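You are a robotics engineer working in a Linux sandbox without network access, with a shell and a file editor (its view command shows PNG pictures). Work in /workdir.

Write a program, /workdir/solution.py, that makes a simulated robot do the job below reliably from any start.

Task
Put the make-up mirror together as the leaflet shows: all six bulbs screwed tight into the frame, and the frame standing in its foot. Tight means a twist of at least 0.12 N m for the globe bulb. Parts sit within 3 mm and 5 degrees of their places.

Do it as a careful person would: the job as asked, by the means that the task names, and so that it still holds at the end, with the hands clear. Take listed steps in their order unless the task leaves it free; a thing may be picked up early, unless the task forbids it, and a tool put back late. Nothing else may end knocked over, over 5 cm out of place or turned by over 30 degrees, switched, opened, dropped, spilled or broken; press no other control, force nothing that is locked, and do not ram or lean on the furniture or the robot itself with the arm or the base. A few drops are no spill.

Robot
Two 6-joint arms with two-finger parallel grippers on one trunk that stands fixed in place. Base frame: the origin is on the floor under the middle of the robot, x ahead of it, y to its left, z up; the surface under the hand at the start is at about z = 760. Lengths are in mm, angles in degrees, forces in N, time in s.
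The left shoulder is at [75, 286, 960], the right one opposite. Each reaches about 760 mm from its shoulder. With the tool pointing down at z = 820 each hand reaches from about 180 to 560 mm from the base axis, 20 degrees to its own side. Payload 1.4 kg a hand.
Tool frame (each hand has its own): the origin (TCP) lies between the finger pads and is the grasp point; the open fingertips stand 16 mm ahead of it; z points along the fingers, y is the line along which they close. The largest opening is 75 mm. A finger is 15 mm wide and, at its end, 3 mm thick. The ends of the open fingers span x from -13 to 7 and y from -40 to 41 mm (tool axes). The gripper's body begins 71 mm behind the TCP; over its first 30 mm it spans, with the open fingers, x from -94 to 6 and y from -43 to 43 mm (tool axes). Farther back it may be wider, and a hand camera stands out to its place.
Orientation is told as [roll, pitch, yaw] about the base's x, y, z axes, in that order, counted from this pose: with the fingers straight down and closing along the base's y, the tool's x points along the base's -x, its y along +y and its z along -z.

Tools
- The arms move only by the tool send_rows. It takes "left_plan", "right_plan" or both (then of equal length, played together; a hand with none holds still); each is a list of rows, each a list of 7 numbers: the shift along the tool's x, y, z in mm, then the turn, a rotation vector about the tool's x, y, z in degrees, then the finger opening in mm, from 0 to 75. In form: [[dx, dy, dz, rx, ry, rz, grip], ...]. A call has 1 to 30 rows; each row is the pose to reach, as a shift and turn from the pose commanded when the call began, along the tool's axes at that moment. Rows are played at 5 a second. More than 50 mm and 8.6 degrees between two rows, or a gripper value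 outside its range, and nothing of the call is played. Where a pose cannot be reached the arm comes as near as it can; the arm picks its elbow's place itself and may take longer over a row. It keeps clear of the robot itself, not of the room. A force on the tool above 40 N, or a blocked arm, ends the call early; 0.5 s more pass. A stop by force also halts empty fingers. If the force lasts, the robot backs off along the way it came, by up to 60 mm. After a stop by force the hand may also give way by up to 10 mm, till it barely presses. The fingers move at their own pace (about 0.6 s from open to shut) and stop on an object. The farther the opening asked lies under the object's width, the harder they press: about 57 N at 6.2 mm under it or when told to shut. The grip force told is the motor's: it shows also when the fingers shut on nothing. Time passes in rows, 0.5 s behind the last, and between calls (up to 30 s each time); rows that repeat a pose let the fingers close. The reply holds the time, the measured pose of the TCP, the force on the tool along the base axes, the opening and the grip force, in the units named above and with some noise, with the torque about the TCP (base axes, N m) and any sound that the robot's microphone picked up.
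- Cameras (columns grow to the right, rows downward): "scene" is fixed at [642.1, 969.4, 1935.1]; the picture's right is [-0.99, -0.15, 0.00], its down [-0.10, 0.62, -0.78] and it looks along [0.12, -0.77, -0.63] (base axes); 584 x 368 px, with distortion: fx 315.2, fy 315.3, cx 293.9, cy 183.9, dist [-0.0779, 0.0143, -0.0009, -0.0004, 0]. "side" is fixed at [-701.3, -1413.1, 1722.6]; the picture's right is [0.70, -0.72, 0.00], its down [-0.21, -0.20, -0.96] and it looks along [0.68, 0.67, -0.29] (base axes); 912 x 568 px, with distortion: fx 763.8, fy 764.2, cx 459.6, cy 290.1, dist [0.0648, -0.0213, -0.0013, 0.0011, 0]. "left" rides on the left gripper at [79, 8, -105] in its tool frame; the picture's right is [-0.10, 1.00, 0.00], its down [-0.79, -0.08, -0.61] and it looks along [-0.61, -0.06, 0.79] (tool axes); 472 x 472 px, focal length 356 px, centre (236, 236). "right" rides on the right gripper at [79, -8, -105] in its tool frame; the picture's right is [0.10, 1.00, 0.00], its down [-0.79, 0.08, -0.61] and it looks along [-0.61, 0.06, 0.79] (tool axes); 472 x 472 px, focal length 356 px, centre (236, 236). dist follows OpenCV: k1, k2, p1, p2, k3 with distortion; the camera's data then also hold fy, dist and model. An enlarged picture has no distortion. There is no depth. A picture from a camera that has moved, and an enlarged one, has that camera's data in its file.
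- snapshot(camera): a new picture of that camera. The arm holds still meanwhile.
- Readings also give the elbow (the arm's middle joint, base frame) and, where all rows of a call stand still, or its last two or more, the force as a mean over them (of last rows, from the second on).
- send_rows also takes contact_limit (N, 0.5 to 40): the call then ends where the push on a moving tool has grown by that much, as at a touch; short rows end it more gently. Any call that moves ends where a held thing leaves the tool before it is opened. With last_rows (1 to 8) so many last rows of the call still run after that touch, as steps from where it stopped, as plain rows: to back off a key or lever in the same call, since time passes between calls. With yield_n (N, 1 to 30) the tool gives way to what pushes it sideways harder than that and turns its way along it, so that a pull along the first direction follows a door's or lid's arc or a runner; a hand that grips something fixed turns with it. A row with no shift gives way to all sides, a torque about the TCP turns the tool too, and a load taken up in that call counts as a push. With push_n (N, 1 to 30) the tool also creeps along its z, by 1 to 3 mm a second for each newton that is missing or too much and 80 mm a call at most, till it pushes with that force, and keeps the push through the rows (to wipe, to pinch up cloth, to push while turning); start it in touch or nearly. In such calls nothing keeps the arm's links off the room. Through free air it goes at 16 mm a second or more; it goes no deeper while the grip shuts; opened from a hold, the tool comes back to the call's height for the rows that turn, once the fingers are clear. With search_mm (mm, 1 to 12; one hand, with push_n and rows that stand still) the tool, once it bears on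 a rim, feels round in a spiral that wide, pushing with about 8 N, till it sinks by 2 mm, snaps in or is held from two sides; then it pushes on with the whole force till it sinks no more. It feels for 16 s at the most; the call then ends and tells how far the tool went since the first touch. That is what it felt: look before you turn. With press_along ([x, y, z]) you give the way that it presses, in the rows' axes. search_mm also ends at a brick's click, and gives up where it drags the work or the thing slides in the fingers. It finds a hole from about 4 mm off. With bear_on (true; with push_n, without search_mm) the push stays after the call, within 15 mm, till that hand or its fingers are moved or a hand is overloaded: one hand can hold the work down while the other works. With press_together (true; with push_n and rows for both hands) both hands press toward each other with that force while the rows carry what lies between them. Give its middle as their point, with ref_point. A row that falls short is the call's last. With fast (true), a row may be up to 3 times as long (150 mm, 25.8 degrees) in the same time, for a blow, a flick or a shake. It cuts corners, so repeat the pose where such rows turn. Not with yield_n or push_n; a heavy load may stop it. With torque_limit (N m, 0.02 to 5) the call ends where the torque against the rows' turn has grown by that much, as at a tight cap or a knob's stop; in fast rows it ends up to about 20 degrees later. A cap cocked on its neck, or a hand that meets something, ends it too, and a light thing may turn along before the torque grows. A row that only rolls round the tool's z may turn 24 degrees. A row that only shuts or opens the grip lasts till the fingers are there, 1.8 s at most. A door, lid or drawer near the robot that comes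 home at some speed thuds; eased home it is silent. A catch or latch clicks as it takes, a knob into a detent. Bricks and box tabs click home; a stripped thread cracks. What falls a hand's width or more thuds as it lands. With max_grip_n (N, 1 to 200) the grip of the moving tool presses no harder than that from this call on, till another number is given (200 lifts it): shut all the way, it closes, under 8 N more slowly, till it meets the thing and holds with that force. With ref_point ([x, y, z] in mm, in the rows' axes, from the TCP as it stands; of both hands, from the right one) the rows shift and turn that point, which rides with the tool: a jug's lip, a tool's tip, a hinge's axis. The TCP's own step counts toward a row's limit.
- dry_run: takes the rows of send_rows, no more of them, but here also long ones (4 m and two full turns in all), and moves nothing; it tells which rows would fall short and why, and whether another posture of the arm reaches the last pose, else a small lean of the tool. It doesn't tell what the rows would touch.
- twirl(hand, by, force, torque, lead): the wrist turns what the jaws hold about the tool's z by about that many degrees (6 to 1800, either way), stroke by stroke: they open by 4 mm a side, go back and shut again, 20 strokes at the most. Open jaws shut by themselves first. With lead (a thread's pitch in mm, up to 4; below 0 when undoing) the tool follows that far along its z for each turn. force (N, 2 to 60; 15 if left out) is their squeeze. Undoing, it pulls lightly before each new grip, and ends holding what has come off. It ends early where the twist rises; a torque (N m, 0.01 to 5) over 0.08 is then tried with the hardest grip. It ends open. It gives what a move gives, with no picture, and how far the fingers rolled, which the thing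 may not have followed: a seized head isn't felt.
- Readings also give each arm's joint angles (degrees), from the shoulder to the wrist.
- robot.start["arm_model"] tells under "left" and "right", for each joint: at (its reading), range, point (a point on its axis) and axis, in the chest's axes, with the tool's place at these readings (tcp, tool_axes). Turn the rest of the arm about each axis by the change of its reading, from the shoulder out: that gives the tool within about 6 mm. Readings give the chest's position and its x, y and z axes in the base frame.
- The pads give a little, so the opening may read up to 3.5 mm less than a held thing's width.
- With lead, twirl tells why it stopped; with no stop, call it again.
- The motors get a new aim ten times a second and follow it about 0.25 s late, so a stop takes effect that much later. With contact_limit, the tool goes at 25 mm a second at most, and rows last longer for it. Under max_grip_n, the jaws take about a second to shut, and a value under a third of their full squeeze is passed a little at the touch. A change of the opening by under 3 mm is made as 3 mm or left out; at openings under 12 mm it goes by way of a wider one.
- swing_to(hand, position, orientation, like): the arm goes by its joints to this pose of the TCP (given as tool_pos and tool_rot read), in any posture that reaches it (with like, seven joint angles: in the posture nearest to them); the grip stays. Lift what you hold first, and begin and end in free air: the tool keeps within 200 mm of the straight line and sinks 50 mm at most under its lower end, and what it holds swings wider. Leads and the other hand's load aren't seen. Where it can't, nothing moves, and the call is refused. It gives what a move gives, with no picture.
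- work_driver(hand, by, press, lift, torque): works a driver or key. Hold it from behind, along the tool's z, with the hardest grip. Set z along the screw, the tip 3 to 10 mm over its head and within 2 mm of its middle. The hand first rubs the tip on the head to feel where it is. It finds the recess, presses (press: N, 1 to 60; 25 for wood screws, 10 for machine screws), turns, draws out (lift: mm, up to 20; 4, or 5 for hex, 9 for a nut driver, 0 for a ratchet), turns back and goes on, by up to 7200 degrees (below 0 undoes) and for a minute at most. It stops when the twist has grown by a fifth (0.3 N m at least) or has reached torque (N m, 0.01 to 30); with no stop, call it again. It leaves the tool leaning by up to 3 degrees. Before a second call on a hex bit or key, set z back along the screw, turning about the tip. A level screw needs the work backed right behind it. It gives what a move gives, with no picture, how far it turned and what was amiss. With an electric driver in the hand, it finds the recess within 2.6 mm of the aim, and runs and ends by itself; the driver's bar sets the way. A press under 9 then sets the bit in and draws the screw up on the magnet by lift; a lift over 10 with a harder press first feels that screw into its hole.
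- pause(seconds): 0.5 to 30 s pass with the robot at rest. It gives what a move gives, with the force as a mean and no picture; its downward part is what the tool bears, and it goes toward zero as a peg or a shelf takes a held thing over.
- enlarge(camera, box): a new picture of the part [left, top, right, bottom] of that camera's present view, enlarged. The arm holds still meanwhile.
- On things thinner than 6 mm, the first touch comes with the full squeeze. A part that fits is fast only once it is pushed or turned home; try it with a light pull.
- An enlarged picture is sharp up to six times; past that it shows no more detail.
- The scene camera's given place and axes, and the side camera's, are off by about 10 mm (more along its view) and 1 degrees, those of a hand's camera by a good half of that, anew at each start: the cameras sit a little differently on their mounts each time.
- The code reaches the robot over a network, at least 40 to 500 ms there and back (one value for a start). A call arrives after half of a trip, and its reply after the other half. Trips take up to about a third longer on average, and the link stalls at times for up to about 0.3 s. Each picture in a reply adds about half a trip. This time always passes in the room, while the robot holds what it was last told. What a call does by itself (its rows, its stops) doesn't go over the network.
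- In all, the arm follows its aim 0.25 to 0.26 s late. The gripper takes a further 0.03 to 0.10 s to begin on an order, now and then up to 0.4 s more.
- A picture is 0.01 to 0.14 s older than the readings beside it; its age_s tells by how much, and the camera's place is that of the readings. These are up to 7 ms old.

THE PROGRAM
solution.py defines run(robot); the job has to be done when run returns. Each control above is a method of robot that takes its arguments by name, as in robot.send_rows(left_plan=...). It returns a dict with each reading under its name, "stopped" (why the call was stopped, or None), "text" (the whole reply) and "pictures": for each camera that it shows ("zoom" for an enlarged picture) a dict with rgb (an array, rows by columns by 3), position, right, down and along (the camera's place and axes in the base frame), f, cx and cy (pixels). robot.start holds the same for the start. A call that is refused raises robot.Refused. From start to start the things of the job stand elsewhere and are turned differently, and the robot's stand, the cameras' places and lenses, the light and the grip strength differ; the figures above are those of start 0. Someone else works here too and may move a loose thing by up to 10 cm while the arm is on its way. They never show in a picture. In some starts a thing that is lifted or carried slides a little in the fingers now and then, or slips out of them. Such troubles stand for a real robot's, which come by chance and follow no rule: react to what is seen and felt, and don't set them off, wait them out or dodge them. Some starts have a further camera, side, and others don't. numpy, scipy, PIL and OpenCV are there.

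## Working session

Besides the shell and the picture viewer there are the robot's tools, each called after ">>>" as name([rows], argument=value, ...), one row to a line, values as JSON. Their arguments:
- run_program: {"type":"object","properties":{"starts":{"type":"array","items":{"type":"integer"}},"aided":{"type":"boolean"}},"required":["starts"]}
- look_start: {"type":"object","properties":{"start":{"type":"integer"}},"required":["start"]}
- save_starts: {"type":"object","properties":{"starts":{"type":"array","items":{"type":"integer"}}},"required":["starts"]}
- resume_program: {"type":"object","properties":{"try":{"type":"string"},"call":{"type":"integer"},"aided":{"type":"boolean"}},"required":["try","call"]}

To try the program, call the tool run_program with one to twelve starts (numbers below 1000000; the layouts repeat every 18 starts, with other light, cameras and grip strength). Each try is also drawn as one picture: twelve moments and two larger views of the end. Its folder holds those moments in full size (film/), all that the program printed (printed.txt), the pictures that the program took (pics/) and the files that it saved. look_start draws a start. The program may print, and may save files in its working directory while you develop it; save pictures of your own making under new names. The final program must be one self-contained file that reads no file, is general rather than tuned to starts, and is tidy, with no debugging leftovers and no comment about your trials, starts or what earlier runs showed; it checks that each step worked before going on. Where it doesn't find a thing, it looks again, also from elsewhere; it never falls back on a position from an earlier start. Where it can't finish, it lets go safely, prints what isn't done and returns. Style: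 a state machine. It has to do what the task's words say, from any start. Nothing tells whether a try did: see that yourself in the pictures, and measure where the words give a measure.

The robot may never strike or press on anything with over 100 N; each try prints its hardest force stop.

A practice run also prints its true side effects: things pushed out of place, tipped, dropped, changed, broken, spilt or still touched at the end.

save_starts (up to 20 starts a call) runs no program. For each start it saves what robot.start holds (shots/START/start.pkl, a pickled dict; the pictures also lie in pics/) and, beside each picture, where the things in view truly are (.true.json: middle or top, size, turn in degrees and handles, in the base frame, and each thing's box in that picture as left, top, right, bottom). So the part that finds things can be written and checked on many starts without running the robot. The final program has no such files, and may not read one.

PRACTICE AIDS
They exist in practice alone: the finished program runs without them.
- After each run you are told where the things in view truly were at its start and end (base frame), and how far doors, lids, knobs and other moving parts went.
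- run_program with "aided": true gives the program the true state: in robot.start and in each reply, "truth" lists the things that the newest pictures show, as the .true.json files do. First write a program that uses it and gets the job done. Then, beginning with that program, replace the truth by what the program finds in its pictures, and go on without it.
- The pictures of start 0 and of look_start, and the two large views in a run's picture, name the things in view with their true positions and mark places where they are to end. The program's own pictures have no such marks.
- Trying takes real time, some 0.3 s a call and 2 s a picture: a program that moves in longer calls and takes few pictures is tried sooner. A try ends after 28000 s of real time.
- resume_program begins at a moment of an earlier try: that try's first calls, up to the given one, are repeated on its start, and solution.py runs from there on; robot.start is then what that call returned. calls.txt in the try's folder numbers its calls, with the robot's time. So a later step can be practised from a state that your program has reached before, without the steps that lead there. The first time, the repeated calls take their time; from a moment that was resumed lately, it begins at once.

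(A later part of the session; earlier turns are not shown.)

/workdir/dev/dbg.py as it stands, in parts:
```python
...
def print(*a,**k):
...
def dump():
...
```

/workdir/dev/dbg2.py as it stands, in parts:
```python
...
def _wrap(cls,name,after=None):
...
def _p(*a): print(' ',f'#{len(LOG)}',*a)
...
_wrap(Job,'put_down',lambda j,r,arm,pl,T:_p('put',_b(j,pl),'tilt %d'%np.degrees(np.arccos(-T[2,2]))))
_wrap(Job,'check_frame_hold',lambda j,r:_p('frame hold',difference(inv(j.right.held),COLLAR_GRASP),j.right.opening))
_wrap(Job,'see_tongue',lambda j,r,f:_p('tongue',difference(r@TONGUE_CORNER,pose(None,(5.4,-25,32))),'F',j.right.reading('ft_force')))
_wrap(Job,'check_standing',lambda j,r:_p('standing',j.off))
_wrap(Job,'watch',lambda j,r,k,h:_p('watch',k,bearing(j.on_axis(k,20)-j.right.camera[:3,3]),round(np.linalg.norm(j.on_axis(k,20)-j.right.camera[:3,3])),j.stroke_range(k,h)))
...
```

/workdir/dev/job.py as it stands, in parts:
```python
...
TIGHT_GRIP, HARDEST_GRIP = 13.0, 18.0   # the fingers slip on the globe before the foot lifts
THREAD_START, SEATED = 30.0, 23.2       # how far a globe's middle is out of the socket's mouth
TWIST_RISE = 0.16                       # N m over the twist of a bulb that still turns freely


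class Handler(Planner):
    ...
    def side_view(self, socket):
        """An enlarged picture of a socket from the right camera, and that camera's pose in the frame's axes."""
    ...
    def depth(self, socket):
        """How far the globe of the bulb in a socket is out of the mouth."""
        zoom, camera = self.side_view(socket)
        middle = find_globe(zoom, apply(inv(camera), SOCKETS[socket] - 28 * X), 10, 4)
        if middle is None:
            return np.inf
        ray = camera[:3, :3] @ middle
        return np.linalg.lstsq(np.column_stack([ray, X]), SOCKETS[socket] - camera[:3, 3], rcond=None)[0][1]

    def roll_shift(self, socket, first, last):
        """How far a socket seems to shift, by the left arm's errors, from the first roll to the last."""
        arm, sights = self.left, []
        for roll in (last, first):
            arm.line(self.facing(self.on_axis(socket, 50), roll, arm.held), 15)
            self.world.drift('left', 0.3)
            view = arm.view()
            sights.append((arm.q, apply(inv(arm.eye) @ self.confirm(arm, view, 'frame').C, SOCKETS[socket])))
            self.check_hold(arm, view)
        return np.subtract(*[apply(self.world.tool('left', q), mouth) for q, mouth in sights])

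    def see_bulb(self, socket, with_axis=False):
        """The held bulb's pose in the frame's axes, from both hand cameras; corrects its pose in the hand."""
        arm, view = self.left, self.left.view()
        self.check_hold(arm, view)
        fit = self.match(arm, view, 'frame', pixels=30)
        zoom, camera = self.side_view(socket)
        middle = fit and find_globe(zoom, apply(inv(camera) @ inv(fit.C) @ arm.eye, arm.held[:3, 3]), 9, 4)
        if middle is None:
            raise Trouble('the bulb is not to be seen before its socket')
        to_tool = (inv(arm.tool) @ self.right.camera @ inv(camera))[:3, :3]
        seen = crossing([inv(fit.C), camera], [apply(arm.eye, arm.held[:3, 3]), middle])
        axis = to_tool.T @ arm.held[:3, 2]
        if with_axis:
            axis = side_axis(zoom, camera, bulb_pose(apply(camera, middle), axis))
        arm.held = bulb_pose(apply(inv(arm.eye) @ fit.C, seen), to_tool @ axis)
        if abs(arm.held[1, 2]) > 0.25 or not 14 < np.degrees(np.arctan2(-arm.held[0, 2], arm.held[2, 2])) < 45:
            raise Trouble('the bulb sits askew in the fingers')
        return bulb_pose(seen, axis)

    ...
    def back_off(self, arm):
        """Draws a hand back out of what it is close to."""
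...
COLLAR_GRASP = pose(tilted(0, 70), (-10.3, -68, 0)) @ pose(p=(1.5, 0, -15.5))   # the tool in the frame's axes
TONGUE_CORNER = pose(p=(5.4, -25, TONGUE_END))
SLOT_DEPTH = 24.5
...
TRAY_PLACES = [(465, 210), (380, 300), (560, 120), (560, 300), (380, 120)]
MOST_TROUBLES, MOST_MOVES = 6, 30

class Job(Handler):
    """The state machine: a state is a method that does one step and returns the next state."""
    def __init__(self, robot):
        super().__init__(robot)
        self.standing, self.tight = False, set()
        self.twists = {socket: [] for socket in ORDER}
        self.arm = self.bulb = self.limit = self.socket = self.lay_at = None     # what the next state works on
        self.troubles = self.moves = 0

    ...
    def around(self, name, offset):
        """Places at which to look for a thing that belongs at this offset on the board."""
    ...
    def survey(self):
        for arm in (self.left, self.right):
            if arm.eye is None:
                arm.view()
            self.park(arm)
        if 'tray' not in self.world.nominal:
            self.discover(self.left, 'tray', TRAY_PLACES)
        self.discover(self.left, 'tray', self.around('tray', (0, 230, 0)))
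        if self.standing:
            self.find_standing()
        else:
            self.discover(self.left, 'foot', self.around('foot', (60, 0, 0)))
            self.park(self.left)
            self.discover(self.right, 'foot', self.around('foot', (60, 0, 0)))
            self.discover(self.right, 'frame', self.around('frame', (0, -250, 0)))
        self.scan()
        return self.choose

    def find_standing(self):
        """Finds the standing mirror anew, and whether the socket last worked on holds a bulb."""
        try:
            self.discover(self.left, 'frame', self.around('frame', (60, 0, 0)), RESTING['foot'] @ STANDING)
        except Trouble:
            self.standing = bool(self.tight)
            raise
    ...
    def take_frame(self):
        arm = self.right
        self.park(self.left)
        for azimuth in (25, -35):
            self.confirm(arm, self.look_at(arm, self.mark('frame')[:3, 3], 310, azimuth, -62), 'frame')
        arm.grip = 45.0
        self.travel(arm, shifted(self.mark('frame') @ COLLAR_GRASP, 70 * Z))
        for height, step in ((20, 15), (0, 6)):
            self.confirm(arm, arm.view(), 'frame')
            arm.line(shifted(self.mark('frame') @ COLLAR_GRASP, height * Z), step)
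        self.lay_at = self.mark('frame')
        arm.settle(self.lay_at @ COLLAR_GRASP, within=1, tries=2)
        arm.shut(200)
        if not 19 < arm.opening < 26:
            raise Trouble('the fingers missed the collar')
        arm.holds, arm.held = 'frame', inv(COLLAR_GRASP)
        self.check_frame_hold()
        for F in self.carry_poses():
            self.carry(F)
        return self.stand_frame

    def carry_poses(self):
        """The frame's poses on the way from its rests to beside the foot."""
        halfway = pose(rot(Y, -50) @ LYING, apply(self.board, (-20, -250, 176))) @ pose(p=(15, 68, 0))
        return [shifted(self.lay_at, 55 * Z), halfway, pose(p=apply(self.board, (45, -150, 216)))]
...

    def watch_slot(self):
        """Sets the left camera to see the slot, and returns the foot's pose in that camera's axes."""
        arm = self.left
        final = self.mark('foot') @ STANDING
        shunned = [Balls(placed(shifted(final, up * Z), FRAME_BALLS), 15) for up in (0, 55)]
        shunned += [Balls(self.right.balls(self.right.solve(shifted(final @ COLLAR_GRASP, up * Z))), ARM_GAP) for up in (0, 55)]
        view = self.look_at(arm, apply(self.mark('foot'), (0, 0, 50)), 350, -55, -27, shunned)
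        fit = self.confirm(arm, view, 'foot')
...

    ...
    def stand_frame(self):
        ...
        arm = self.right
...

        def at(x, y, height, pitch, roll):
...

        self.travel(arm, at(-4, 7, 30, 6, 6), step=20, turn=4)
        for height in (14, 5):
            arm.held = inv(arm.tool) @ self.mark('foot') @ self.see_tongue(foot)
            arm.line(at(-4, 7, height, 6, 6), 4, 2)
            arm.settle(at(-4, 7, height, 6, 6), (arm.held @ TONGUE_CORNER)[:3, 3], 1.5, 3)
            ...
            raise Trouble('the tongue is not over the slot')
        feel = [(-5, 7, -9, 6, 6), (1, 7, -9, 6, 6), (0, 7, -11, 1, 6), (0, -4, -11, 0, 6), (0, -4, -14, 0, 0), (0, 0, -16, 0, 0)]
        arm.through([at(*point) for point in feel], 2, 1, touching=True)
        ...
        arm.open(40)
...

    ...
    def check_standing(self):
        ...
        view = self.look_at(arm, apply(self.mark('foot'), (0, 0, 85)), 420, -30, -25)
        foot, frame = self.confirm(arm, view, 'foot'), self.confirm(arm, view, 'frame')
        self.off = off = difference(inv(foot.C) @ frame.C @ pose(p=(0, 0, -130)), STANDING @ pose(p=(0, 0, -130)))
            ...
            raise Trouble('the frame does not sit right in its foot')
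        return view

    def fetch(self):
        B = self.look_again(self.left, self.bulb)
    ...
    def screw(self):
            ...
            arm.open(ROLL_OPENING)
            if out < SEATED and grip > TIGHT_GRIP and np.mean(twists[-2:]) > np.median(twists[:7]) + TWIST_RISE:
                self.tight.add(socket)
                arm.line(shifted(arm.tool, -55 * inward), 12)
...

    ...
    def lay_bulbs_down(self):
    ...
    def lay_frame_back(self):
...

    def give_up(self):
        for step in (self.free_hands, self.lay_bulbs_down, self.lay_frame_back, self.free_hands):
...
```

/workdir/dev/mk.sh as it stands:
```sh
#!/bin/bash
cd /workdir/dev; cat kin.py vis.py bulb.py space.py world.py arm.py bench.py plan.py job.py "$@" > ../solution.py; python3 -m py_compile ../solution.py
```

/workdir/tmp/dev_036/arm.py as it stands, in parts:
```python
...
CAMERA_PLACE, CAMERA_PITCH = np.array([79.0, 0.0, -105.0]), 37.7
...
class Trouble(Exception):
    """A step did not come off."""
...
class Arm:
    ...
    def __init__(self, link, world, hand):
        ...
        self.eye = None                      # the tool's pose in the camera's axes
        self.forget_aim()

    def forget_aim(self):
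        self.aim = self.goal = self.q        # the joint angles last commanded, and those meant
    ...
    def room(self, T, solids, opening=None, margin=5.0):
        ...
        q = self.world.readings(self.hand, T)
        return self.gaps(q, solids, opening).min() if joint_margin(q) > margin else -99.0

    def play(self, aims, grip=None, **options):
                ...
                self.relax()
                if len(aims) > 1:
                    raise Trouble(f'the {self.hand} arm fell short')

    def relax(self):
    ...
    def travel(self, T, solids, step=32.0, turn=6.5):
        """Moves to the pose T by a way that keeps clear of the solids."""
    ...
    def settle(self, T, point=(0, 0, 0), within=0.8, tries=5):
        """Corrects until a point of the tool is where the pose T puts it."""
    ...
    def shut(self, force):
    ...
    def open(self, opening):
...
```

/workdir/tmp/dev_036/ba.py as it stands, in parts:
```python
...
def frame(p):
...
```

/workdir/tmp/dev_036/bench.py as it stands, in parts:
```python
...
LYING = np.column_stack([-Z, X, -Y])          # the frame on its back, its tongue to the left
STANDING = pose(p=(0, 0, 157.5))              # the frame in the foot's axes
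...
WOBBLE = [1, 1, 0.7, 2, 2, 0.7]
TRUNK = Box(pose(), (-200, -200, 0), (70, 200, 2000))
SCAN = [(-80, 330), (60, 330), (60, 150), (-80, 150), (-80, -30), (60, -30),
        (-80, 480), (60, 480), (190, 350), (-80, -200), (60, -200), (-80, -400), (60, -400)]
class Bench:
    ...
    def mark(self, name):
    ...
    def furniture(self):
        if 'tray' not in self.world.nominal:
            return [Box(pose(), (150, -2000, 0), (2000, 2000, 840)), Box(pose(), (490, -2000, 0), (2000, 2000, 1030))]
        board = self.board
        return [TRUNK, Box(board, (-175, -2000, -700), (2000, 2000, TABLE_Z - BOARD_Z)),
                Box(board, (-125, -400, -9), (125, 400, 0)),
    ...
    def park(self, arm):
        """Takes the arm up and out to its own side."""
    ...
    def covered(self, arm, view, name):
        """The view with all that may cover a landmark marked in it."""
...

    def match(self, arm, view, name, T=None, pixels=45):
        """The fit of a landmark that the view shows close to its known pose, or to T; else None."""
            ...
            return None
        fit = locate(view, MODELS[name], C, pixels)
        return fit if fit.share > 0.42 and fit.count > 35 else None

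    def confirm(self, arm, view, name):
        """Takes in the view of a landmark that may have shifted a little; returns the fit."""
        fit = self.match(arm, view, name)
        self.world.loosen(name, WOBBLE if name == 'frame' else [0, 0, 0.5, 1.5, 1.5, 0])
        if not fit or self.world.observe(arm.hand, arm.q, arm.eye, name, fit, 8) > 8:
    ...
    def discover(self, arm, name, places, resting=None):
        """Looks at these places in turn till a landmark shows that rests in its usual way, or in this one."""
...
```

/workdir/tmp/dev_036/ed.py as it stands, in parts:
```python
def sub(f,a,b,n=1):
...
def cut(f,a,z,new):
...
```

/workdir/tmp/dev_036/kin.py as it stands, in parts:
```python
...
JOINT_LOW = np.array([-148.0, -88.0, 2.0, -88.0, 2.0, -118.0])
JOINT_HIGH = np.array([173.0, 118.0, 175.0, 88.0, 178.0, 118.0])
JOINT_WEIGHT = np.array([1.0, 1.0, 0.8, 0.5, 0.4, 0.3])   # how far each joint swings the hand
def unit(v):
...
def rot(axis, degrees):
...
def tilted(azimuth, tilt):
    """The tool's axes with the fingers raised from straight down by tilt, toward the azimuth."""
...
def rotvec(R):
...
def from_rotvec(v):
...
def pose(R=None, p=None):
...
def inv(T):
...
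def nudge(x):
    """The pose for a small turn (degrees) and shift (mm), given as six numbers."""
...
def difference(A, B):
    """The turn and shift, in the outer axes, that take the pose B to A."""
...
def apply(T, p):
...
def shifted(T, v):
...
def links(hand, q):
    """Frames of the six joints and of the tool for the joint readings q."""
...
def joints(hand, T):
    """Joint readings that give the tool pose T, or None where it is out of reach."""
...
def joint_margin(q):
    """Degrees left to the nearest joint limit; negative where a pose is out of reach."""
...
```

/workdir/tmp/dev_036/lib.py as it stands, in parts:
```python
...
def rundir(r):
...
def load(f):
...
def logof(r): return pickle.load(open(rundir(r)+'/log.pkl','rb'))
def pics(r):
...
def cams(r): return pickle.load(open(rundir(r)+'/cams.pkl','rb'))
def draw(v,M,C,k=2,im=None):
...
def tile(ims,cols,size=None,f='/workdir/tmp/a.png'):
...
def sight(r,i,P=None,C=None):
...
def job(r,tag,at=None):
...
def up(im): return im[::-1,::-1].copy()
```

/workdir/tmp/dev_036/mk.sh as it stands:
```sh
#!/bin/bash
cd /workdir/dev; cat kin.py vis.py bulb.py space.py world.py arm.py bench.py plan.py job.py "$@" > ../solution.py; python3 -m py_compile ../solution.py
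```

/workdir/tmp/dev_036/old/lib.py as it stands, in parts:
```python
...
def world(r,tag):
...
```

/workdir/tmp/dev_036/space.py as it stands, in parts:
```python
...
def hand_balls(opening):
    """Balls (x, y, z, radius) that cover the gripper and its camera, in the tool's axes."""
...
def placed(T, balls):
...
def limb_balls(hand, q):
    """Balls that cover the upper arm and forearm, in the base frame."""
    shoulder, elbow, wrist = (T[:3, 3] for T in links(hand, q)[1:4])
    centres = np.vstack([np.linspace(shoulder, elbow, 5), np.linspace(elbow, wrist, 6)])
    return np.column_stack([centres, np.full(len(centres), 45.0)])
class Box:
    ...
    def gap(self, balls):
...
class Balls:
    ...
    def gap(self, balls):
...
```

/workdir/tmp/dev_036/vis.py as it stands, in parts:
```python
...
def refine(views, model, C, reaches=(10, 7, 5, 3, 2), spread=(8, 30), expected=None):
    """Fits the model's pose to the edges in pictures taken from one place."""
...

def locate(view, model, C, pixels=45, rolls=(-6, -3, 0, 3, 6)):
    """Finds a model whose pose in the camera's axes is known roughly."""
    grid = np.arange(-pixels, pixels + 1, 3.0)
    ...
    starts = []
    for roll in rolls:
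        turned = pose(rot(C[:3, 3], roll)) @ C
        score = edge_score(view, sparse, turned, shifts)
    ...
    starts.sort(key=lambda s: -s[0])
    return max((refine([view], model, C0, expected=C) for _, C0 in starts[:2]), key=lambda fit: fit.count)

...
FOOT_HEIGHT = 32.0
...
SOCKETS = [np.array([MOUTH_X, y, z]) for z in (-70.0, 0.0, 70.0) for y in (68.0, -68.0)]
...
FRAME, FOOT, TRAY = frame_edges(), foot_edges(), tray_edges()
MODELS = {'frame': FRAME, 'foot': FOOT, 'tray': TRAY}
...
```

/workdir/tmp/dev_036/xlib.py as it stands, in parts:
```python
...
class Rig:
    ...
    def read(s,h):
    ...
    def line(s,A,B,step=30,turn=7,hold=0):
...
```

```bash
cd /workdir/dev; cat > t20.py <<'E'
import warnings; warnings.simplefilter('ignore')
from lib import *
L=logof('39_18')
for i in (181,234):
    e=L[i-1]; p=L[i-2]
    j=job('39_18',176,i-1); T0=j.left.told
    print(e['left_joint angles'],e['left_elbow'],e['left_tool_pos'],e['left_tool_rot'])
    for k,row in enumerate(e['kw']['left_plan']):
        T=T0@pose(from_rotvec(row[3:6]),row[:3]); q=joints('left',T)
        if k>11 and i==181: print(k+1,q,[l[:3,3].round() for l in links('left',q)[2:]],T[:3,2])
    print(e['text'][-400:])
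E
python3 t20.py; grep -h "robot's body" ../runs/*/printed.txt | cut -c1-200 | head
```

```text
[-21.9, -3.4, 0.0, 150.8, 26.7, 59.1, -49.6] [63.9, 302.2, 1224.0] [251.1, 315.8, 814.2] [-16.5, -27.2, -25.3]
13 [-17.18  -4.16 149.62  28.1   65.18 -38.3 ] [array([  61.,  300., 1223.]), array([ 241.,  356., 1056.]), array([249., 358., 982.]), array([249., 358., 982.]), array([247., 311., 817.])] [ 0.22 -0.37 -0.9 ]
14 [-20.06  -3.13 150.08  27.49  61.31 -45.49] [array([  65.,  302., 1224.]), array([ 238.,  365., 1051.]), array([245., 367., 977.]), array([245., 367., 977.]), array([248., 313., 814.])] [ 0.24 -0.42 -0.87]
15 [-22.94  -2.11 150.55  26.88  57.43 -52.68] [array([  69.,  304., 1224.]), array([ 235.,  374., 1046.]), array([240., 376., 973.]), array([240., 376., 973.]), array([251., 316., 812.])] [ 0.27 -0.47 -0.84]
16 [-25.82  -1.09 151.02  26.27  53.55 -59.87] [array([  74.,  307., 1224.]), array([ 231.,  383., 1042.]), array([235., 385., 968.]), array([235., 385., 968.]), array([254., 318., 811.])] [ 0.31 -0.51 -0.8 ]
17 [-28.69  -0.07 151.5   25.65  49.67 -67.05] [array([  77.,  309., 1224.]), array([ 226.,  391., 1038.]), array([230., 393., 964.]), array([230., 393., 964.]), array([258., 321., 810.])] [ 0.34 -0.55 -0.76]
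18 [-31.57   0.94 151.97  25.03  45.79 -74.24] [array([  81.,  313., 1224.]), array([ 221.,  399., 1033.]), array([224., 401., 959.]), array([224., 401., 959.]), array([263., 324., 810.])] [ 0.39 -0.58 -0.72]
19 [-34.45   1.95 152.45  24.41  41.91 -81.42] [array([  84.,  316., 1224.]), array([ 216.,  407., 1029.]), array([217., 408., 955.]), array([217., 408., 955.]), array([268., 328., 811.])] [ 0.43 -0.61 -0.67]
20 [-37.33   2.95 152.93  23.78  38.02 -88.6 ] [array([  87.,  320., 1224.]), array([ 210.,  414., 1025.]), array([210., 415., 951.]), array([210., 415., 951.]), array([273., 332., 813.])] [ 0.48 -0.62 -0.62]
21 [-37.33   2.95 152.93  23.78  38.02 -88.6 ] [array([  87.,  320., 1224.]), array([ 210.,  414., 1025.]), array([210., 415., 951.]), array([210., 415., 951.]), array([273., 332., 813.])] [ 0.48 -0.62 -0.62]
22 [-37.33   2.95 152.93  23.78  38.02 -88.6 ] [array([  87.,  320., 1224.]), array([ 210.,  414., 1025.]), array([210., 415., 951.]), array([210., 415., 951.]), array([273., 332., 813.])] [ 0.48 -0.62 -0.62]
23 [-37.33   2.95 152.93  23.78  38.02 -88.6 ] [array([  87.,  320., 1224.]), array([ 210.,  414., 1025.]), array([210., 415., 951.]), array([210., 415., 951.]), array([273., 332., 813.])] [ 0.48 -0.62 -0.62]
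ol_rot: [0.0, -23.4, -1.1]
right_ft_force: [-0.5, 1.6, -2.4]
right_moment: [-0.04, -0.07, -0.03]
right_opening: 40.3
right_grasp_force: 0.1
right_joint angles: [-20.3, -7.6, 0.0, 102.0, 63.4, 82.5, -17.8]
right_elbow: [46.0, -295.1, 1222.0]
left joints allow a turn about the tool's z of: [0.0, -130.0]
chest position: [0.1, 0.2, 960.0]
chest axes: [[1.0, 0.0, 0.0], [0.0, 1.0, 0.0], [0.0, 0.0, 1.0]]
[-21.4, -4.4, 0.0, 151.1, 25.9, 59.7, -47.9] [60.0, 299.9, 1223.0] [252.9, 315.8, 815.6] [-15.6, -27.2, -24.7]
tool_rot: [-0.1, -23.4, -1.0]
right_ft_force: [0.5, 0.0, 0.2]
right_moment: [-0.04, -0.01, 0.03]
right_opening: 46.3
right_grasp_force: 0.1
right_joint angles: [-20.3, -7.6, 0.0, 102.0, 63.4, 82.5, -17.8]
right_elbow: [46.0, -295.1, 1222.0]
left joints allow a turn about the tool's z of: [0.0, -130.0]
chest position: [0.1, 0.2, 960.0]
chest axes: [[1.0, 0.0, 0.0], [0.0, 1.0, 0.0], [0.0, 0.0, 1.0]]
```

```bash
cd /workdir/dev; cat > e22.py <<'E'

def run(robot):
    j=Job(robot); rng=np.random.default_rng(1); out=[]
    for hand,n in (('left',420),('right',120)):
        arm=getattr(j,hand); s=1 if hand=='left' else -1; T0=arm.told; k=0
        while k<n:
            R=tilted(rng.uniform(-130,130),rng.uniform(-20,70))@rot(X,rng.uniform(-25,25))
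            T=pose(R,(rng.uniform(190,360),s*rng.uniform(-100,520),rng.uniform(785,1000)))
            q=joints(hand,T)
            if joint_margin(q)<4 or (apply(T,CAMERA_PLACE)[0]>230 and q[2]<140): continue
            k+=1
            path=[links(hand,p)[-1] for p in np.linspace(arm.q,q,9)[1:]]
            rows=[[*map(float,(inv(T0)@P)[:3,3]),*map(float,rotvec((inv(T0)@P)[:3,:3])),46.0] for P in path]
            try: r=robot.dry_run(**{hand+'_plan':rows}); txt=r['text']
            except robot.Refused as e: txt='REF '+str(e)
            out.append((hand,arm.q,q,txt))
    pickle.dump(out,open('dry.pkl','wb')); builtins.print(out[0][3][:300])
E
./mk.sh dbg.py e22.py
```

```text
(no output)
```

>>> run_program(starts=[0], aided=true)

```text
start 0: the program ran to its end; ended at 75 s after 540 calls; force stops 0; side effects: none; picture: runs/043_start0/film.png
truly, at the start (base frame, mm): pink mirror frame middle [415.0, -308.0, 818.0], turned 180.0 degrees; globe bulb middle [417.0, 321.0, 782.0], turned 10.0 degrees; globe bulb middle [315.0, 122.0, 783.0], turned -58.0 degrees; globe bulb middle [320.0, 279.0, 785.0], turned 38.0 degrees; globe bulb middle [499.0, 134.0, 783.0], turned 52.0 degrees; globe bulb middle [381.0, -57.0, 786.0], turned 96.0 degrees; globe bulb middle [317.0, -59.0, 786.0], turned -93.0 degrees; mirror kit board middle [415.0, -70.0, 782.0], turned -90.0 degrees; pink mirror foot middle [475.0, -70.0, 785.0], turned -90.0 degrees; mirror kit leaflet middle [643.0, -70.0, 893.0], turned -90.0 degrees
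truly, at the end (base frame, mm): pink mirror frame middle [415.0, -308.0, 818.0], turned 180.0 degrees; globe bulb middle [417.0, 321.0, 782.0], turned 10.0 degrees; globe bulb middle [315.0, 122.0, 783.0], turned -58.0 degrees; globe bulb middle [320.0, 279.0, 785.0], turned 38.0 degrees; globe bulb middle [499.0, 134.0, 783.0], turned 52.0 degrees; globe bulb middle [381.0, -57.0, 786.0], turned 96.0 degrees; globe bulb middle [317.0, -59.0, 786.0], turned -93.0 degrees; mirror kit board middle [415.0, -70.0, 782.0], turned -90.0 degrees; pink mirror foot middle [475.0, -70.0, 785.0], turned -90.0 degrees; mirror kit leaflet middle [643.0, -70.0, 893.0], turned -90.0 degrees
every row is in reach
```

```bash
cd /workdir/dev; cat > t21.py <<'E'
import warnings,re,collections; warnings.simplefilter('ignore')
from lib import *
D=pickle.load(open(rundir('43_0')+'/dry.pkl','rb'))
print(collections.Counter(re.sub(r'[\d.]+','N',d[3])[:200] for d in D).most_common(8))
rows=[]
for hand,q0,q,txt in D:
    if hand!='left': continue
    bad="robot's body" in txt
    if not bad and 'every row' not in txt: continue
    T=links(hand,q)[-1]; b=placed(T,hand_balls(46))
    rows.append((bad,q,b,T))
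bad=np.array([r[0] for r in rows]); print(bad.sum(),len(bad))
for r in [r for r in rows if r[0]][:25]: print(r[1].round(),r[2][-1,:3].round(),r[3][:3,3].round())
best=[]
for hx,hy,top in product((90,105,120,135),(40,55,70,85),(940,980,1020,1060,1100)):
    box=Box(pose(),(0,300-hy,600),(hx,300+hy,top))
    g=np.array([box.gap(r[2]) for r in rows])
    for th in range(0,90,5): best.append((((g<th)!=bad).sum(),hx,hy,top,th,(bad&(g>=th)).sum()))
print(sorted(best)[:8])
E
python3 t21.py
```

```text
[('every row is in reach', 411), ("left hand would fall short: row N (row N: the arm would meet the robot's body; short by N mm and N degrees; no clear posture reaches the last pose from here; it does with the tool turned by [-N, N, -N", 16), ("left hand would fall short: row N (row N: the arm would meet the robot's body; short by N mm and N degrees; no clear posture reaches the last pose from here; it does with the tool turned by [-N, N, N]", 8), ('left hand would fall short: row N, N, N, N, N (row N: the arm would meet the other arm; short by N mm and N degrees; no clear posture reaches the last pose from here; it does with the tool turned by [', 6), ('right hand would fall short: row N, N, N, N, N (row N: the arm would meet the other arm; short by N mm and N degrees; no clear posture reaches the last pose from here; it does with the tool turned by ', 6), ("left hand would fall short: row N, N (row N: the arm would meet the robot's body; short by N mm and N degrees; no clear posture reaches the last pose from here; it does with the tool turned by [-N, N,", 5), ("left hand would fall short: row N (row N: the arm would meet the robot's body; short by N mm and N degrees; no clear posture reaches the last pose from here; it does with the tool turned by [N, N, -N]", 5), ('left hand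 would fall short: row N, N, N, N (row N: the arm would meet the other arm; short by N mm and N degrees; another posture of the arm reaches the last pose)', 4)]
60 386
[ 17.  -6. 161.  29. 150.  99.] [204. 239. 814.] [232. 376. 831.]
[ 60. -24. 163.  13. 141.  62.] [115. 145. 857.] [252. 178. 864.]
[ 33.  -2. 163. -21. 125.  26.] [181. 202. 822.] [321. 226. 817.]
[-21. -14. 168. -12.  70. -33.] [159. 389. 840.] [293. 352. 813.]
[-68. -51. 152.  42.  43. -29.] [ 83. 368. 945.] [218. 410. 952.]
[ 33.   4. 143.  44.  96. 113.] [203.  72. 904.] [209. 176. 809.]
[ 11. -59. 146.  57.  99.  18.] [ 68. 267. 987.] [202. 285. 947.]
[ 16. -68. 167.  20.  54. -20.] [151. 278. 905.] [226. 163. 940.]
[ 45.  -5. 171. -24.  81. -26.] [172. 255. 823.] [223. 128. 788.]
[ -72.   16.  145.   31.   34. -110.] [109. 522. 793.] [231. 452. 802.]
[-67.  -3. 149.  22.  59. -65.] [ 61. 491. 867.] [193. 487. 817.]
[ 44. -23. 168. -17.  58. -25.] [180. 207. 854.] [193.  67. 867.]
[ 39. -34. 141.  48. 100.   1.] [110. 267. 993.] [219. 207. 927.]
[  5.  -9. 167.  12. 128.  76.] [179. 224. 820.] [218. 355. 786.]
[ 63.  11. 140.   6.  95.  -7.] [155. 156. 869.] [210.  47. 797.]
[ 24. -63. 167.  14. 126.  10.] [149. 276. 905.] [283. 302. 940.]
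[  2. -44. 150.  61.  78.  97.] [ 179.  158. 1047.] [200. 216. 919.]
[ 74.  23. 134.  29. 154. 103.] [134.  26. 791.] [261.  80. 819.]
[ 71.  17. 138. -13. 153.  42.] [162.  33. 818.] [297.  28. 857.]
[-22.  -5. 156.  23.  91.  94.] [282. 252. 908.] [254. 335. 797.]
[  6.  -9. 164.  22.  74.  90.] [184. 146. 935.] [195. 196. 802.]
[-67. -12. 169. -13.  37. -47.] [106. 444. 818.] [247. 446. 837.]
[ 81. -14. 157.   8. 147.  67.] [ 72.  94. 853.] [212.  89. 873.]
[ 59.   1. 147.   5.  79. -26.] [185. 180. 874.] [194.  51. 818.]
[  9. -70. 161.  49.  72. -25.] [ 84. 332. 920.] [192. 244. 895.]
[(np.int64(46), 90, 40, 980, 15, np.int64(45)), (np.int64(46), 90, 40, 980, 30, np.int64(40)), (np.int64(46), 90, 70, 980, 15, np.int64(43)), (np.int64(46), 105, 40, 980, 0, np.int64(46)), (np.int64(46), 105, 40, 980, 15, np.int64(41)), (np.int64(46), 105, 55, 980, 0, np.int64(45)), (np.int64(46), 105, 70, 980, 0, np.int64(43)), (np.int64(46), 120, 40, 980, 5, np.int64(41))]
```

```bash
cd /workdir/dev; python3 - <<'E'
s=open('t21.py').read(); s=s[:s.index('for r in [r for r in rows if r[0]]')].replace("print(collections","(collections")
s+='''
import matplotlib; matplotlib.use('Agg'); import matplotlib.pyplot as plt
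'''*0+'''
im=np.full((600,1500,3),255,np.uint8)
for b,q,balls,T in rows:
    allb=np.vstack([balls,limb_balls('left',q)[-1:]]); k=np.argmin(allb[:,0]-allb[:,3]); m=allb[k,0]-allb[k,3]
    c=(0,0,255) if b else (0,160,0)
    cv2.circle(im,(int((q[2]-90)*5.5),int(600-m*2.8)),3,c,-1)
    cv2.circle(im,(500+int((allb[k,1]+150)*0.65),int(600-m*2.8)),3,c,-1)
    cv2.circle(im,(1000+int((allb[k,2]-700)*0.9),int(600-m*2.8)),3,c,-1)
for m in range(0,220,50): cv2.line(im,(0,int(600-m*2.8)),(1500,int(600-m*2.8)),(200,200,200)); cv2.putText(im,str(m),(0,int(600-m*2.8)),0,.5,(0,0,0))
for q in range(100,180,10): cv2.putText(im,str(q),(int((q-90)*5.5)-10,15),0,.45,(0,0,0))
for y in range(-100,600,100): cv2.putText(im,str(y),(500+int((y+150)*.65)-10,15),0,.45,(0,0,0))
for z in range(800,1250,100): cv2.putText(im,str(z),(1000+int((z-700)*.9)-10,15),0,.45,(0,0,0))
cv2.imwrite('/workdir/tmp/a.png',im)
'''
open('t21.py','w').write(s)
E
python3 t21.py
```

```text
60 386
```

View /workdir/tmp/a.png

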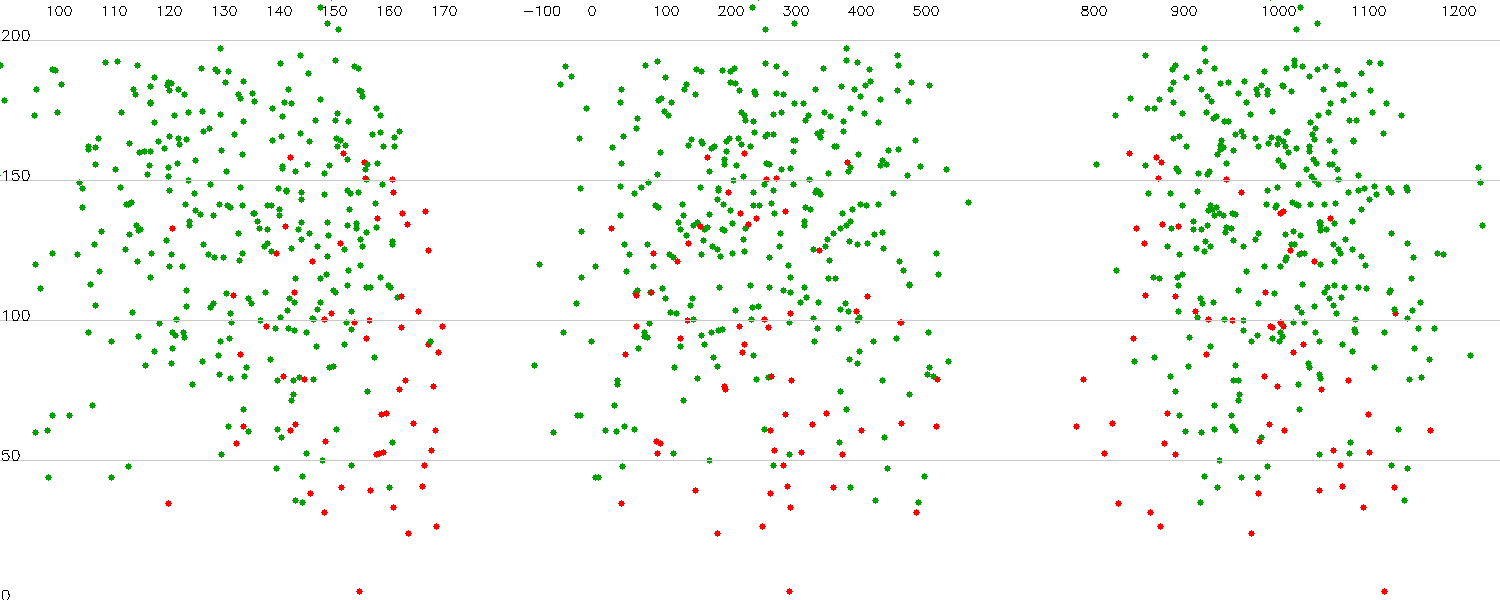

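```bash
cd /workdir/dev; python3 - <<'E'
s=open('t21.py').read(); s=s[:s.index('im=np.full')]
s+='''
from scipy.optimize import differential_evolution
B=np.array([r[2] for r in rows]); B=B[:,np.r_[0,11,12,15,20,27,38,39,42,47,54:B.shape[1]]]
E=np.array([links('left',r[1])[2][:3,3] for r in rows]); S=np.array([links('left',r[1])[1][:3,3] for r in rows])
def gaps(p):
    hx,hy,top,r,ru=p
    d=np.stack([B[...,0]-hx,abs(B[...,1])-hy,B[...,2]-top],-1)
    g1=(np.linalg.norm(np.maximum(d,0),axis=-1)+np.minimum(d.max(-1),0)-B[...,3]).min(1)
    g2=(np.hypot(np.hypot(B[...,0]-60,B[...,1]-300),np.maximum(B[...,2]-960,0))-B[...,3]).min(1)-r
    u=(E-S)/264; t=np.clip(((B[...,:3]-S[:,None])*u[:,None]).sum(-1),0,264)
    g3=(np.linalg.norm(B[...,:3]-S[:,None]-t[...,None]*u[:,None],axis=-1)-B[...,3]).min(1)-ru
    return np.stack([g1,g2,g3])
def cost(p):
    g=gaps(p).min(0); return (np.where(bad,3,1)/(1+np.exp(np.clip(np.where(bad,-g,g)/4,-30,30)))).sum()
r=differential_evolution(cost,[(60,300),(200,600),(700,960),(30,150),(20,120)],seed=0,maxiter=40,tol=1e-3)
print(r.x,r.fun); G=gaps(r.x); g=G.min(0)
print('missed',[(rows[i][1].round().tolist(),rows[i][3][:3,3].round().tolist(),G[:,i].round().tolist()) for i in np.where(bad&(g>0))[0]])
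print('false',(~bad&(g<0)).sum(),np.sort(g[~bad])[:15], 'which',np.bincount(G[:,bad].argmin(0)))
'''
open('t22.py','w').write(s)
E
python3 t22.py
```

```text
60 386
[192.92 466.21 834.33  68.5   25.93] 39.80857503328287
missed [([-22.0, -5.0, 156.0, 23.0, 91.0, 94.0], [254.0, 335.0, 797.0], [17.0, 53.0, 81.0]), ([7.0, -2.0, 156.0, 28.0, 70.0, 112.0], [226.0, 183.0, 813.0], [4.0, 25.0, 74.0])]
false 22 [-37.54 -33.8  -25.59 -19.87 -19.25 -17.41 -14.03 -13.12 -12.7  -12.18 -10.99 -10.77  -9.94  -8.22  -7.47] which [41 19]
```

```bash
cd /workdir/dev; cat > t20.py <<'E'
import warnings; warnings.simplefilter('ignore')
from lib import *
for r,a,b in (('39_22',285,304),('39_19',227,248),('39_21',152,173)):
    L=logof(r); j=job(r,b); print(r)
    for i in range(a+7,a+15):
        j.link.now=L[i-1]; e=L[i-1]
        print(i,e['call'],difference(inv(j.lay_at)@j.right.tool,COLLAR_GRASP),e['right_ft_force'],e['right_opening'],e['right_grasp_force'])
E
python3 t20.py
```

```text
39_22
292 snapshot [ -0.6   -1.16   0.39 -72.5    0.72   0.94] [2.4, 1.0, 2.4] 45.0 0.0
293 send_rows [  0.26  -0.42  -0.3  -21.25  -0.43  -0.09] [0.2, -0.1, 2.1] 45.0 0.0
294 snapshot [  0.26  -0.42  -0.3  -21.25  -0.43  -0.09] [0.2, -0.1, 2.1] 45.0 0.0
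295 send_rows [ 0.14  0.26  0.   -0.54 -0.2  -0.3 ] [0.1, 0.1, 2.0] 45.0 0.4
296 send_rows [ 0.1   0.36  0.19 -0.56  0.68 -0.58] [-1.6, 1.2, 1.7] 22.5 55.2
297 snapshot [ 0.1   0.36  0.19 -0.56  0.68 -0.58] [-1.6, 1.2, 1.7] 22.5 55.2
298 send_rows [  0.19   0.12  -3.04 -43.05  -8.57   0.5 ] [0.6, 0.3, -5.1] 22.5 54.8
299 snapshot [  0.19   0.12  -3.04 -43.05  -8.57   0.5 ] [0.6, 0.3, -5.1] 22.5 54.8
39_19
234 snapshot [ -0.81  -1.26  -1.21 -67.75   1.45  -1.54] [5.7, -0.1, -0.1] 45.1 0.0
235 send_rows [ -0.03  -0.57   0.02 -24.92   0.47  -1.06] [0.2, 0.2, 2.1] 45.1 0.1
236 snapshot [ -0.03  -0.57   0.02 -24.92   0.47  -1.06] [0.2, 0.2, 2.1] 45.1 0.1
237 send_rows [ 0.42 -0.08  0.12 -0.59  1.34 -0.08] [1.6, -0.6, 2.7] 45.1 0.0
238 send_rows [ 0.14  0.44  0.39 -0.56  1.14  0.08] [1.1, -0.1, 3.0] 45.1 0.1
239 send_rows [ 0.04  0.44  0.39 -0.56  0.65 -0.71] [1.3, 0.0, 2.6] 45.1 0.1
240 send_rows [ 0.06  0.84 -0.07 -0.47 -1.36 -2.22] [-1.6, -0.7, 2.6] 22.3 53.1
241 snapshot [ 0.06  0.84 -0.07 -0.47 -1.36 -2.22] [-1.6, -0.7, 2.6] 22.3 53.1
39_21
159 snapshot [ -0.35  -1.02  -1.02 -65.14   4.12  -4.65] [5.2, -1.5, 0.0] 45.1 0.1
160 send_rows [  0.44  -0.53  -0.07 -26.29   1.89  -0.23] [-0.7, 0.3, 1.7] 45.1 0.0
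161 snapshot [  0.44  -0.53  -0.07 -26.29   1.89  -0.23] [-0.7, 0.3, 1.7] 45.1 0.0
162 send_rows [-0.18  0.12  0.58 -0.67 -1.32 -0.39] [-1.0, 2.2, 2.5] 45.1 0.0
163 send_rows [-0.28  0.44  0.02 -0.92 -1.01 -0.6 ] [-5.8, 2.8, 1.5] 45.1 0.0
164 send_rows [-0.12  0.43 -0.06 -1.02 -0.82 -0.8 ] [-4.6, 1.5, 1.5] 44.8 0.1
165 send_rows [-0.05  0.42 -0.16 -1.13 -0.32 -0.8 ] [-6.1, 2.3, 1.1] 22.4 56.7
166 snapshot [-0.05  0.42 -0.16 -1.13 -0.32 -0.8 ] [-6.1, 2.3, 1.1] 22.4 56.7
```

```bash
cd /workdir/dev; python3 - <<'E'
from ed import *
# body
sub('kin.py','JOINT_HIGH = np.array([173.0, 118.0, 175.0,','JOINT_HIGH = np.array([173.0, 118.0, 159.0,')
sub('space.py','''    """Balls that cover the upper arm and forearm, in the base frame."""''','''    """Balls that cover the elbow and forearm, in the base frame."""''')
sub('space.py','np.linspace(shoulder, elbow, 5), np','np.linspace(shoulder, elbow, 5)[3:4], np')
sub('bench.py','''TRUNK = Box(pose(), (-200, -200, 0), (70, 200, 2000))
''','''BODY = [Box(pose(), (-300, -475, 0), (198, 475, 838)),                # what the robot keeps its own hands out of
        Balls(np.array([[60, y, z, 70.0] for y in (-300, 300) for z in (860, 910, 960)]))]
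''')
sub('bench.py',"return [Box(pose(), (150, -2000, 0), (2000, 2000, 840)), Box","return [*BODY, Box(pose(), (150, -2000, 0), (2000, 2000, 840)), Box")
sub('bench.py',"return [TRUNK, Box","return [*BODY, Box")
sub('arm.py','''        self.forget_aim()

    def forget_aim''','''        self.barred = []                     # joint readings that the robot would not go to
        self.forget_aim()

    def forget_aim''')
sub('arm.py','''        return self.gaps(q, solids, opening).min() if joint_margin(q) > margin else -99.0''','''        if joint_margin(q) <= margin or any(abs(q - barred).max() < 8 for barred in self.barred):
            return -99.0
        return self.gaps(q, solids, opening).min()''')
sub('arm.py','''                if len(aims) > 1:
                    raise''','''                if len(aims) > 1:
                    self.barred.append(aims[-1])
                    raise''')
# tight prior
sub('vis.py','''def locate(view, model, C, pixels=45, rolls=(-6, -3, 0, 3, 6)):
    """Finds a model whose pose in the camera's axes is known roughly."""''','''def locate(view, model, C, pixels=45, degrees=8):
    """Finds a model whose pose in the camera's axes is known to so many pixels and degrees."""''')
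sub('vis.py',"    for roll in rolls:\n","    for roll in (-6, -3, 0, 3, 6) if degrees > 1 else (-1.5, 0, 1.5):\n")
sub('vis.py',"refine([view], model, C0, expected=C) for","refine([view], model, C0, spread=(degrees, 30), expected=C) for")
sub('bench.py',"def match(self, arm, view, name, T=None, pixels=45):","def match(self, arm, view, name, T=None, pixels=45, degrees=8):")
sub('bench.py',"fit = locate(view, MODELS[name], C, pixels)\n        return","fit = locate(view, MODELS[name], C, pixels, degrees)\n        return")
sub('bench.py','''    def confirm(self, arm, view, name):''','''    def confirm(self, arm, view, name, **options):''')
sub('bench.py','''        fit = self.match(arm, view, name)
        self.world.loosen''','''        fit = self.match(arm, view, name, **options)
        self.world.loosen''')
sub('job.py',"self.confirm(arm, view, 'frame').C, SOCKETS[socket])))","self.confirm(arm, view, 'frame', **CLOSE_UP).C, SOCKETS[socket])))")
sub('job.py','''        fit = self.match(arm, view, 'frame', pixels=30)
        zoom, camera = self.side_view(socket)
''','''        zoom, camera = self.side_view(socket)
        fit = self.match(arm, view, 'frame', self.right.camera @ inv(camera), **CLOSE_UP)
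''')
sub('job.py',"arm.held[:3, 3]), 9, 4)\n        if middle is None:\n            raise Trouble('the bulb is not to","arm.held[:3, 3]), 12, 4)\n        if middle is None:\n            raise Trouble('the bulb is not to")
sub('job.py','''TWIST_RISE = 0.16                       # N m over the twist of a bulb that still turns freely
''','''TWIST_RISE = 0.16                       # N m over the twist of a bulb that still turns freely
CLOSE_UP = dict(pixels=30, degrees=0.5)   # a view of a small part of the frame tells little of how it is turned
''')
sub('job.py','''            self.confirm(arm, view, 'frame')
            end = self.globe''','''            self.confirm(arm, view, 'frame', **CLOSE_UP)
            end = self.globe''')
sub('job.py','''            if out < SEATED and grip > TIGHT_GRIP and np.mean(twists[-2:]) > np.median(twists[:7]) + TWIST_RISE:
''','''            rise = twists[-2:] - np.median(twists[:7])
            if out < SEATED and (rise[-1] > 1.4 * TWIST_RISE or rise.mean() > TWIST_RISE and grip > TIGHT_GRIP):
''')
cut('job.py',"        foot, frame = self.confirm(arm, view, 'foot'), self","        return view\n\n    def fetch","""        frame, foot = self.confirm(arm, view, 'frame').C, self.confirm(arm, view, 'foot', degrees=1).C
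        mouth = FOOT_HEIGHT * Z
        aside = np.cross(unit(apply(foot, mouth)), apply(frame @ inv(STANDING), mouth))
        if np.linalg.norm(aside) > 3 or np.linalg.norm(difference(frame, foot)[:3]) > 5:
            raise Trouble('the frame does not sit right in its foot')
""")
sub('job.py',"at(-4, 7, 30, 6, 6)","at(-4, 7, 30, 8, 6)")
sub('job.py',"at(-4, 7, height, 6, 6)","at(-4, 7, height, 8, 6)",0)
sub('job.py',"feel = [(-5, 7, -9, 6, 6), (1, 7, -9, 6, 6),","feel = [(-5, 7, -9, 8, 6), (1, 7, -9, 8, 6),")
# frame carrying
cut('job.py',"        self.lay_at = self.mark('frame')","    def watch_slot",'''        T = self.mark('frame') @ COLLAR_GRASP
        arm.settle(T, within=1, tries=2)
        arm.line(shifted(T, -2.5 * Z), 2, touching=True)
        arm.shut(200)
        if not 19 < arm.opening < 26:
            raise Trouble('the fingers missed the collar')
        arm.holds, arm.held, self.trail = 'frame', inv(COLLAR_GRASP), [self.mark('frame')]
        halfway = pose(rot(Y, -50) @ LYING, apply(self.board, (-20, -250, 176))) @ pose(p=(15, 68, 0))
        for F in (shifted(self.mark('frame'), 55 * Z), halfway, pose(p=apply(self.board, (45, -150, 216)))):
            self.trail.append(F)
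            self.carry(F)
            if not self.holds_firmly():
                raise Trouble('the frame has slid in the fingers')
        return self.stand_frame

    def carry(self, F):
        self.travel(self.right, F @ inv(self.right.held), step=20, turn=4)
        self.check_frame_hold()

    def check_frame_hold(self):
        """Finds the frame's pose in the right hand anew, also where it has swung round the collar."""
        arm, view, best = self.right, self.right.view(), None
        for spin, swing in product((0, 14, -14, 28, -28), (0, 15, -15, 30, -30, 45, -45, 60)):
            if best and best.share > 0.62 or not 19 < arm.opening < 26:
                break
            turned = arm.held @ COLLAR @ nudge([spin, swing, 0, 0, 0, 0]) @ inv(COLLAR)
            fit = self.match(arm, view, 'frame', arm.tool @ turned)
            best = max(best, fit, key=lambda fit: fit.share * fit.count if fit else 0)
        if not best:
            raise Trouble('the frame is not to be seen in the fingers')
        arm.held = inv(arm.eye) @ best.C

    def holds_firmly(self):
        slip = nudge_of(inv(COLLAR) @ COLLAR_GRASP @ self.right.held @ COLLAR)
        return np.linalg.norm(slip[:3]) < 12 and slip[3] < 5.5 and abs(slip[5]) < 6

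''')
sub('job.py',"slip = nudge_of(inv(COLLAR) @ COLLAR_GRASP @ self.right.held @ COLLAR)","slip = difference(COLLAR_GRASP @ self.right.held @ COLLAR, COLLAR)")
sub('job.py','''TONGUE_CORNER =''','''COLLAR = pose(p=(-14.5, -68, 0))
TONGUE_CORNER =''')
sub('job.py',"self.arm = self.bulb = self.limit = self.socket = self.lay_at = None     # what the next state works on","self.arm = self.bulb = self.limit = self.socket = None     # what the next state works on\n        self.trail = []                                            # the frame's poses since it left its rests")
sub('job.py','''            self.check_frame_hold()
            self.carry(self.carry_poses()[-1])
            self.discover(self.left, 'foot', self.around('foot', (60, 0, 0)))
            return self.stand_frame
        self.lay_bulbs_down()
''','''            self.check_frame_hold()
            if self.holds_firmly() and len(self.trail) == 4:
                self.carry(self.trail[-1])
                self.discover(self.left, 'foot', self.around('foot', (60, 0, 0)))
                return self.stand_frame
        self.lay_frame_back()
        self.lay_bulbs_down()
''')
cut('job.py',"            self.park(self.left)\n            for F in self.carry_poses()","    def give_up",'''            self.park(self.left)
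            while len(self.trail) > 2:
                self.trail.pop()
                self.carry(self.trail[-1])
            for height, step in ((55, 10), (12, 6)):
                arm.line(shifted(self.trail[0], height * Z) @ inv(arm.held), step, 3)
                self.check_frame_hold()
            arm.line(shifted(self.trail[0], -4 * Z) @ inv(arm.held), 3, 2)
            arm.open(40)
            self.back_off(arm)

''')
sub('job.py',"        arm.grip = 45.0\n","        arm.grip = 38.0\n")
sub('job.py',"MOST_TROUBLES, MOST_MOVES = 6, 30","MOST_TROUBLES, MOST_MOVES = 9, 30")
sub('dbg2.py',"_wrap(Job,'check_standing',lambda j,r:_p('standing',j.off))","_wrap(Job,'check_standing',lambda j,r:_p('standing',difference(j.mark('frame'),j.mark('foot')@STANDING)))")
sub('dbg2.py',"difference(inv(j.right.held),COLLAR_GRASP),j.right.opening","difference(COLLAR_GRASP@j.right.held@COLLAR,COLLAR),j.right.opening")
E
cat > t23.py <<'E'
import warnings; warnings.simplefilter('ignore')
from lib import *
# frame hold search
r='39_22'; P=pics(r); C=cams(r); j=job(r,304); j.right.held=inv(COLLAR_GRASP); ims=[]
_m=Job.match
def m(s,*a,**k):
    f=_m(s,*a,**k); log.append(f and (round(float(f.share),2),f.count)); return f
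Job.match=m
for i in (297,299,301,304,310):
    j.link.now=j.L[i-1]; v,cam=sight(r,i,P,C); j.right.view=lambda:v; log=[]; t=time.time()
    j.check_frame_hold(); print(i,difference(COLLAR_GRASP@j.right.held@COLLAR,COLLAR),j.holds_firmly(),log[:12],len(log),round(time.time()-t,1))
    ims.append(up(draw(v,FRAME,j.right.eye@j.right.held)))
Job.match=_m
# standing checks
for r,calls in (('39_19',(279,292,710,723,736,854)),('39_21',(233,652,665,678,753)),('39_18',(176,195,248))):
    P=pics(r); C=cams(r); tags=sorted(int(f.split('_')[-1][:-4]) for f in glob.glob(rundir(r)+'/state_*.pkl'))
    for i in calls:
        j=job(r,min(t for t in tags if t>=i),i); v,cam=sight(r,i,P,C); arm=j.left
        fr=j.match(arm,v,'frame'); fo=j.match(arm,v,'foot',degrees=1)
        if not fo: print(r,i,'no foot'); ims.append(up(draw(j.covered(arm,v,'foot'),FOOT,inv(arm.camera)@j.mark('foot')))); continue
        print(r,i,round(fo.share,2),fo.count,np.cross(unit(apply(fo.C,32*Z)),apply(fr.C@inv(STANDING),32*Z)),rotvec(fo.C[:3,:3].T@fr.C[:3,:3]))
        if i in (279,710,652): ims.append(up(draw(j.covered(arm,v,'foot'),FOOT,fo.C)))
tile(ims,4,440)
E
python3 t23.py
```

```text
297 [-0.19 -0.96  0.26  2.35 -0.11  0.73] True [(0.64, 76)] 1 0.3
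299 [-0.56 -3.46 -1.3   7.39 -0.21  1.02] False [(0.61, 80), (0.59, 79), (0.61, 80), None, None, None, None, None, None, None, (0.63, 82)] 11 3.3
301 [-0.8  -2.6  -0.85  7.58 -0.08  1.64] False [(0.63, 85)] 1 0.3
304 [-20.71  49.92  -0.74   9.18  -0.67  -2.44] False [None, None, None, None, None, None, None, None, None, None, None, None] 22 6.6
310 [-20.73  49.96  -0.74   8.95  -0.71  -2.48] False [(0.68, 132)] 1 0.3
39_19 279 no foot
39_19 292 0.92 54 [-0.22 -0.51 -0.26] [ 0.45 -0.58  0.68]
39_19 710 0.94 50 [-0.1  -0.14 -0.07] [ 0.26 -2.2   0.51]
39_19 723 0.96 55 [-0.54 -0.21 -0.12] [ 0.25 -2.28  0.34]
39_19 736 0.97 66 [-0.02 -0.19 -0.09] [ 0.32 -1.99  0.33]
39_19 854 0.97 70 [-0.02 -0.23 -0.11] [ 0.22 -1.91  0.9 ]
39_21 233 0.97 59 [-0.33 -0.51 -0.25] [ 0.27 -2.09  0.18]
39_21 652 0.99 70 [-0.67 -0.58 -0.27] [ 0.58 -2.47  0.45]
39_21 665 0.95 63 [-0.62 -0.41 -0.2 ] [ 0.29 -2.46  0.27]
39_21 678 0.97 66 [-0.57 -0.5  -0.24] [ 0.22 -2.05  0.17]
39_21 753 0.95 69 [-0.66 -0.35 -0.16] [ 0.17 -2.23  0.24]
39_18 176 0.94 49 [-0.17 -0.46 -0.22] [-0.01 -2.17  0.53]
39_18 195 0.91 77 [-0.24 -0.85 -0.39] [ 0.27 -1.77  0.21]
39_18 248 0.93 82 [-0.1  -0.67 -0.31] [ 0.01 -1.89  0.09]
```

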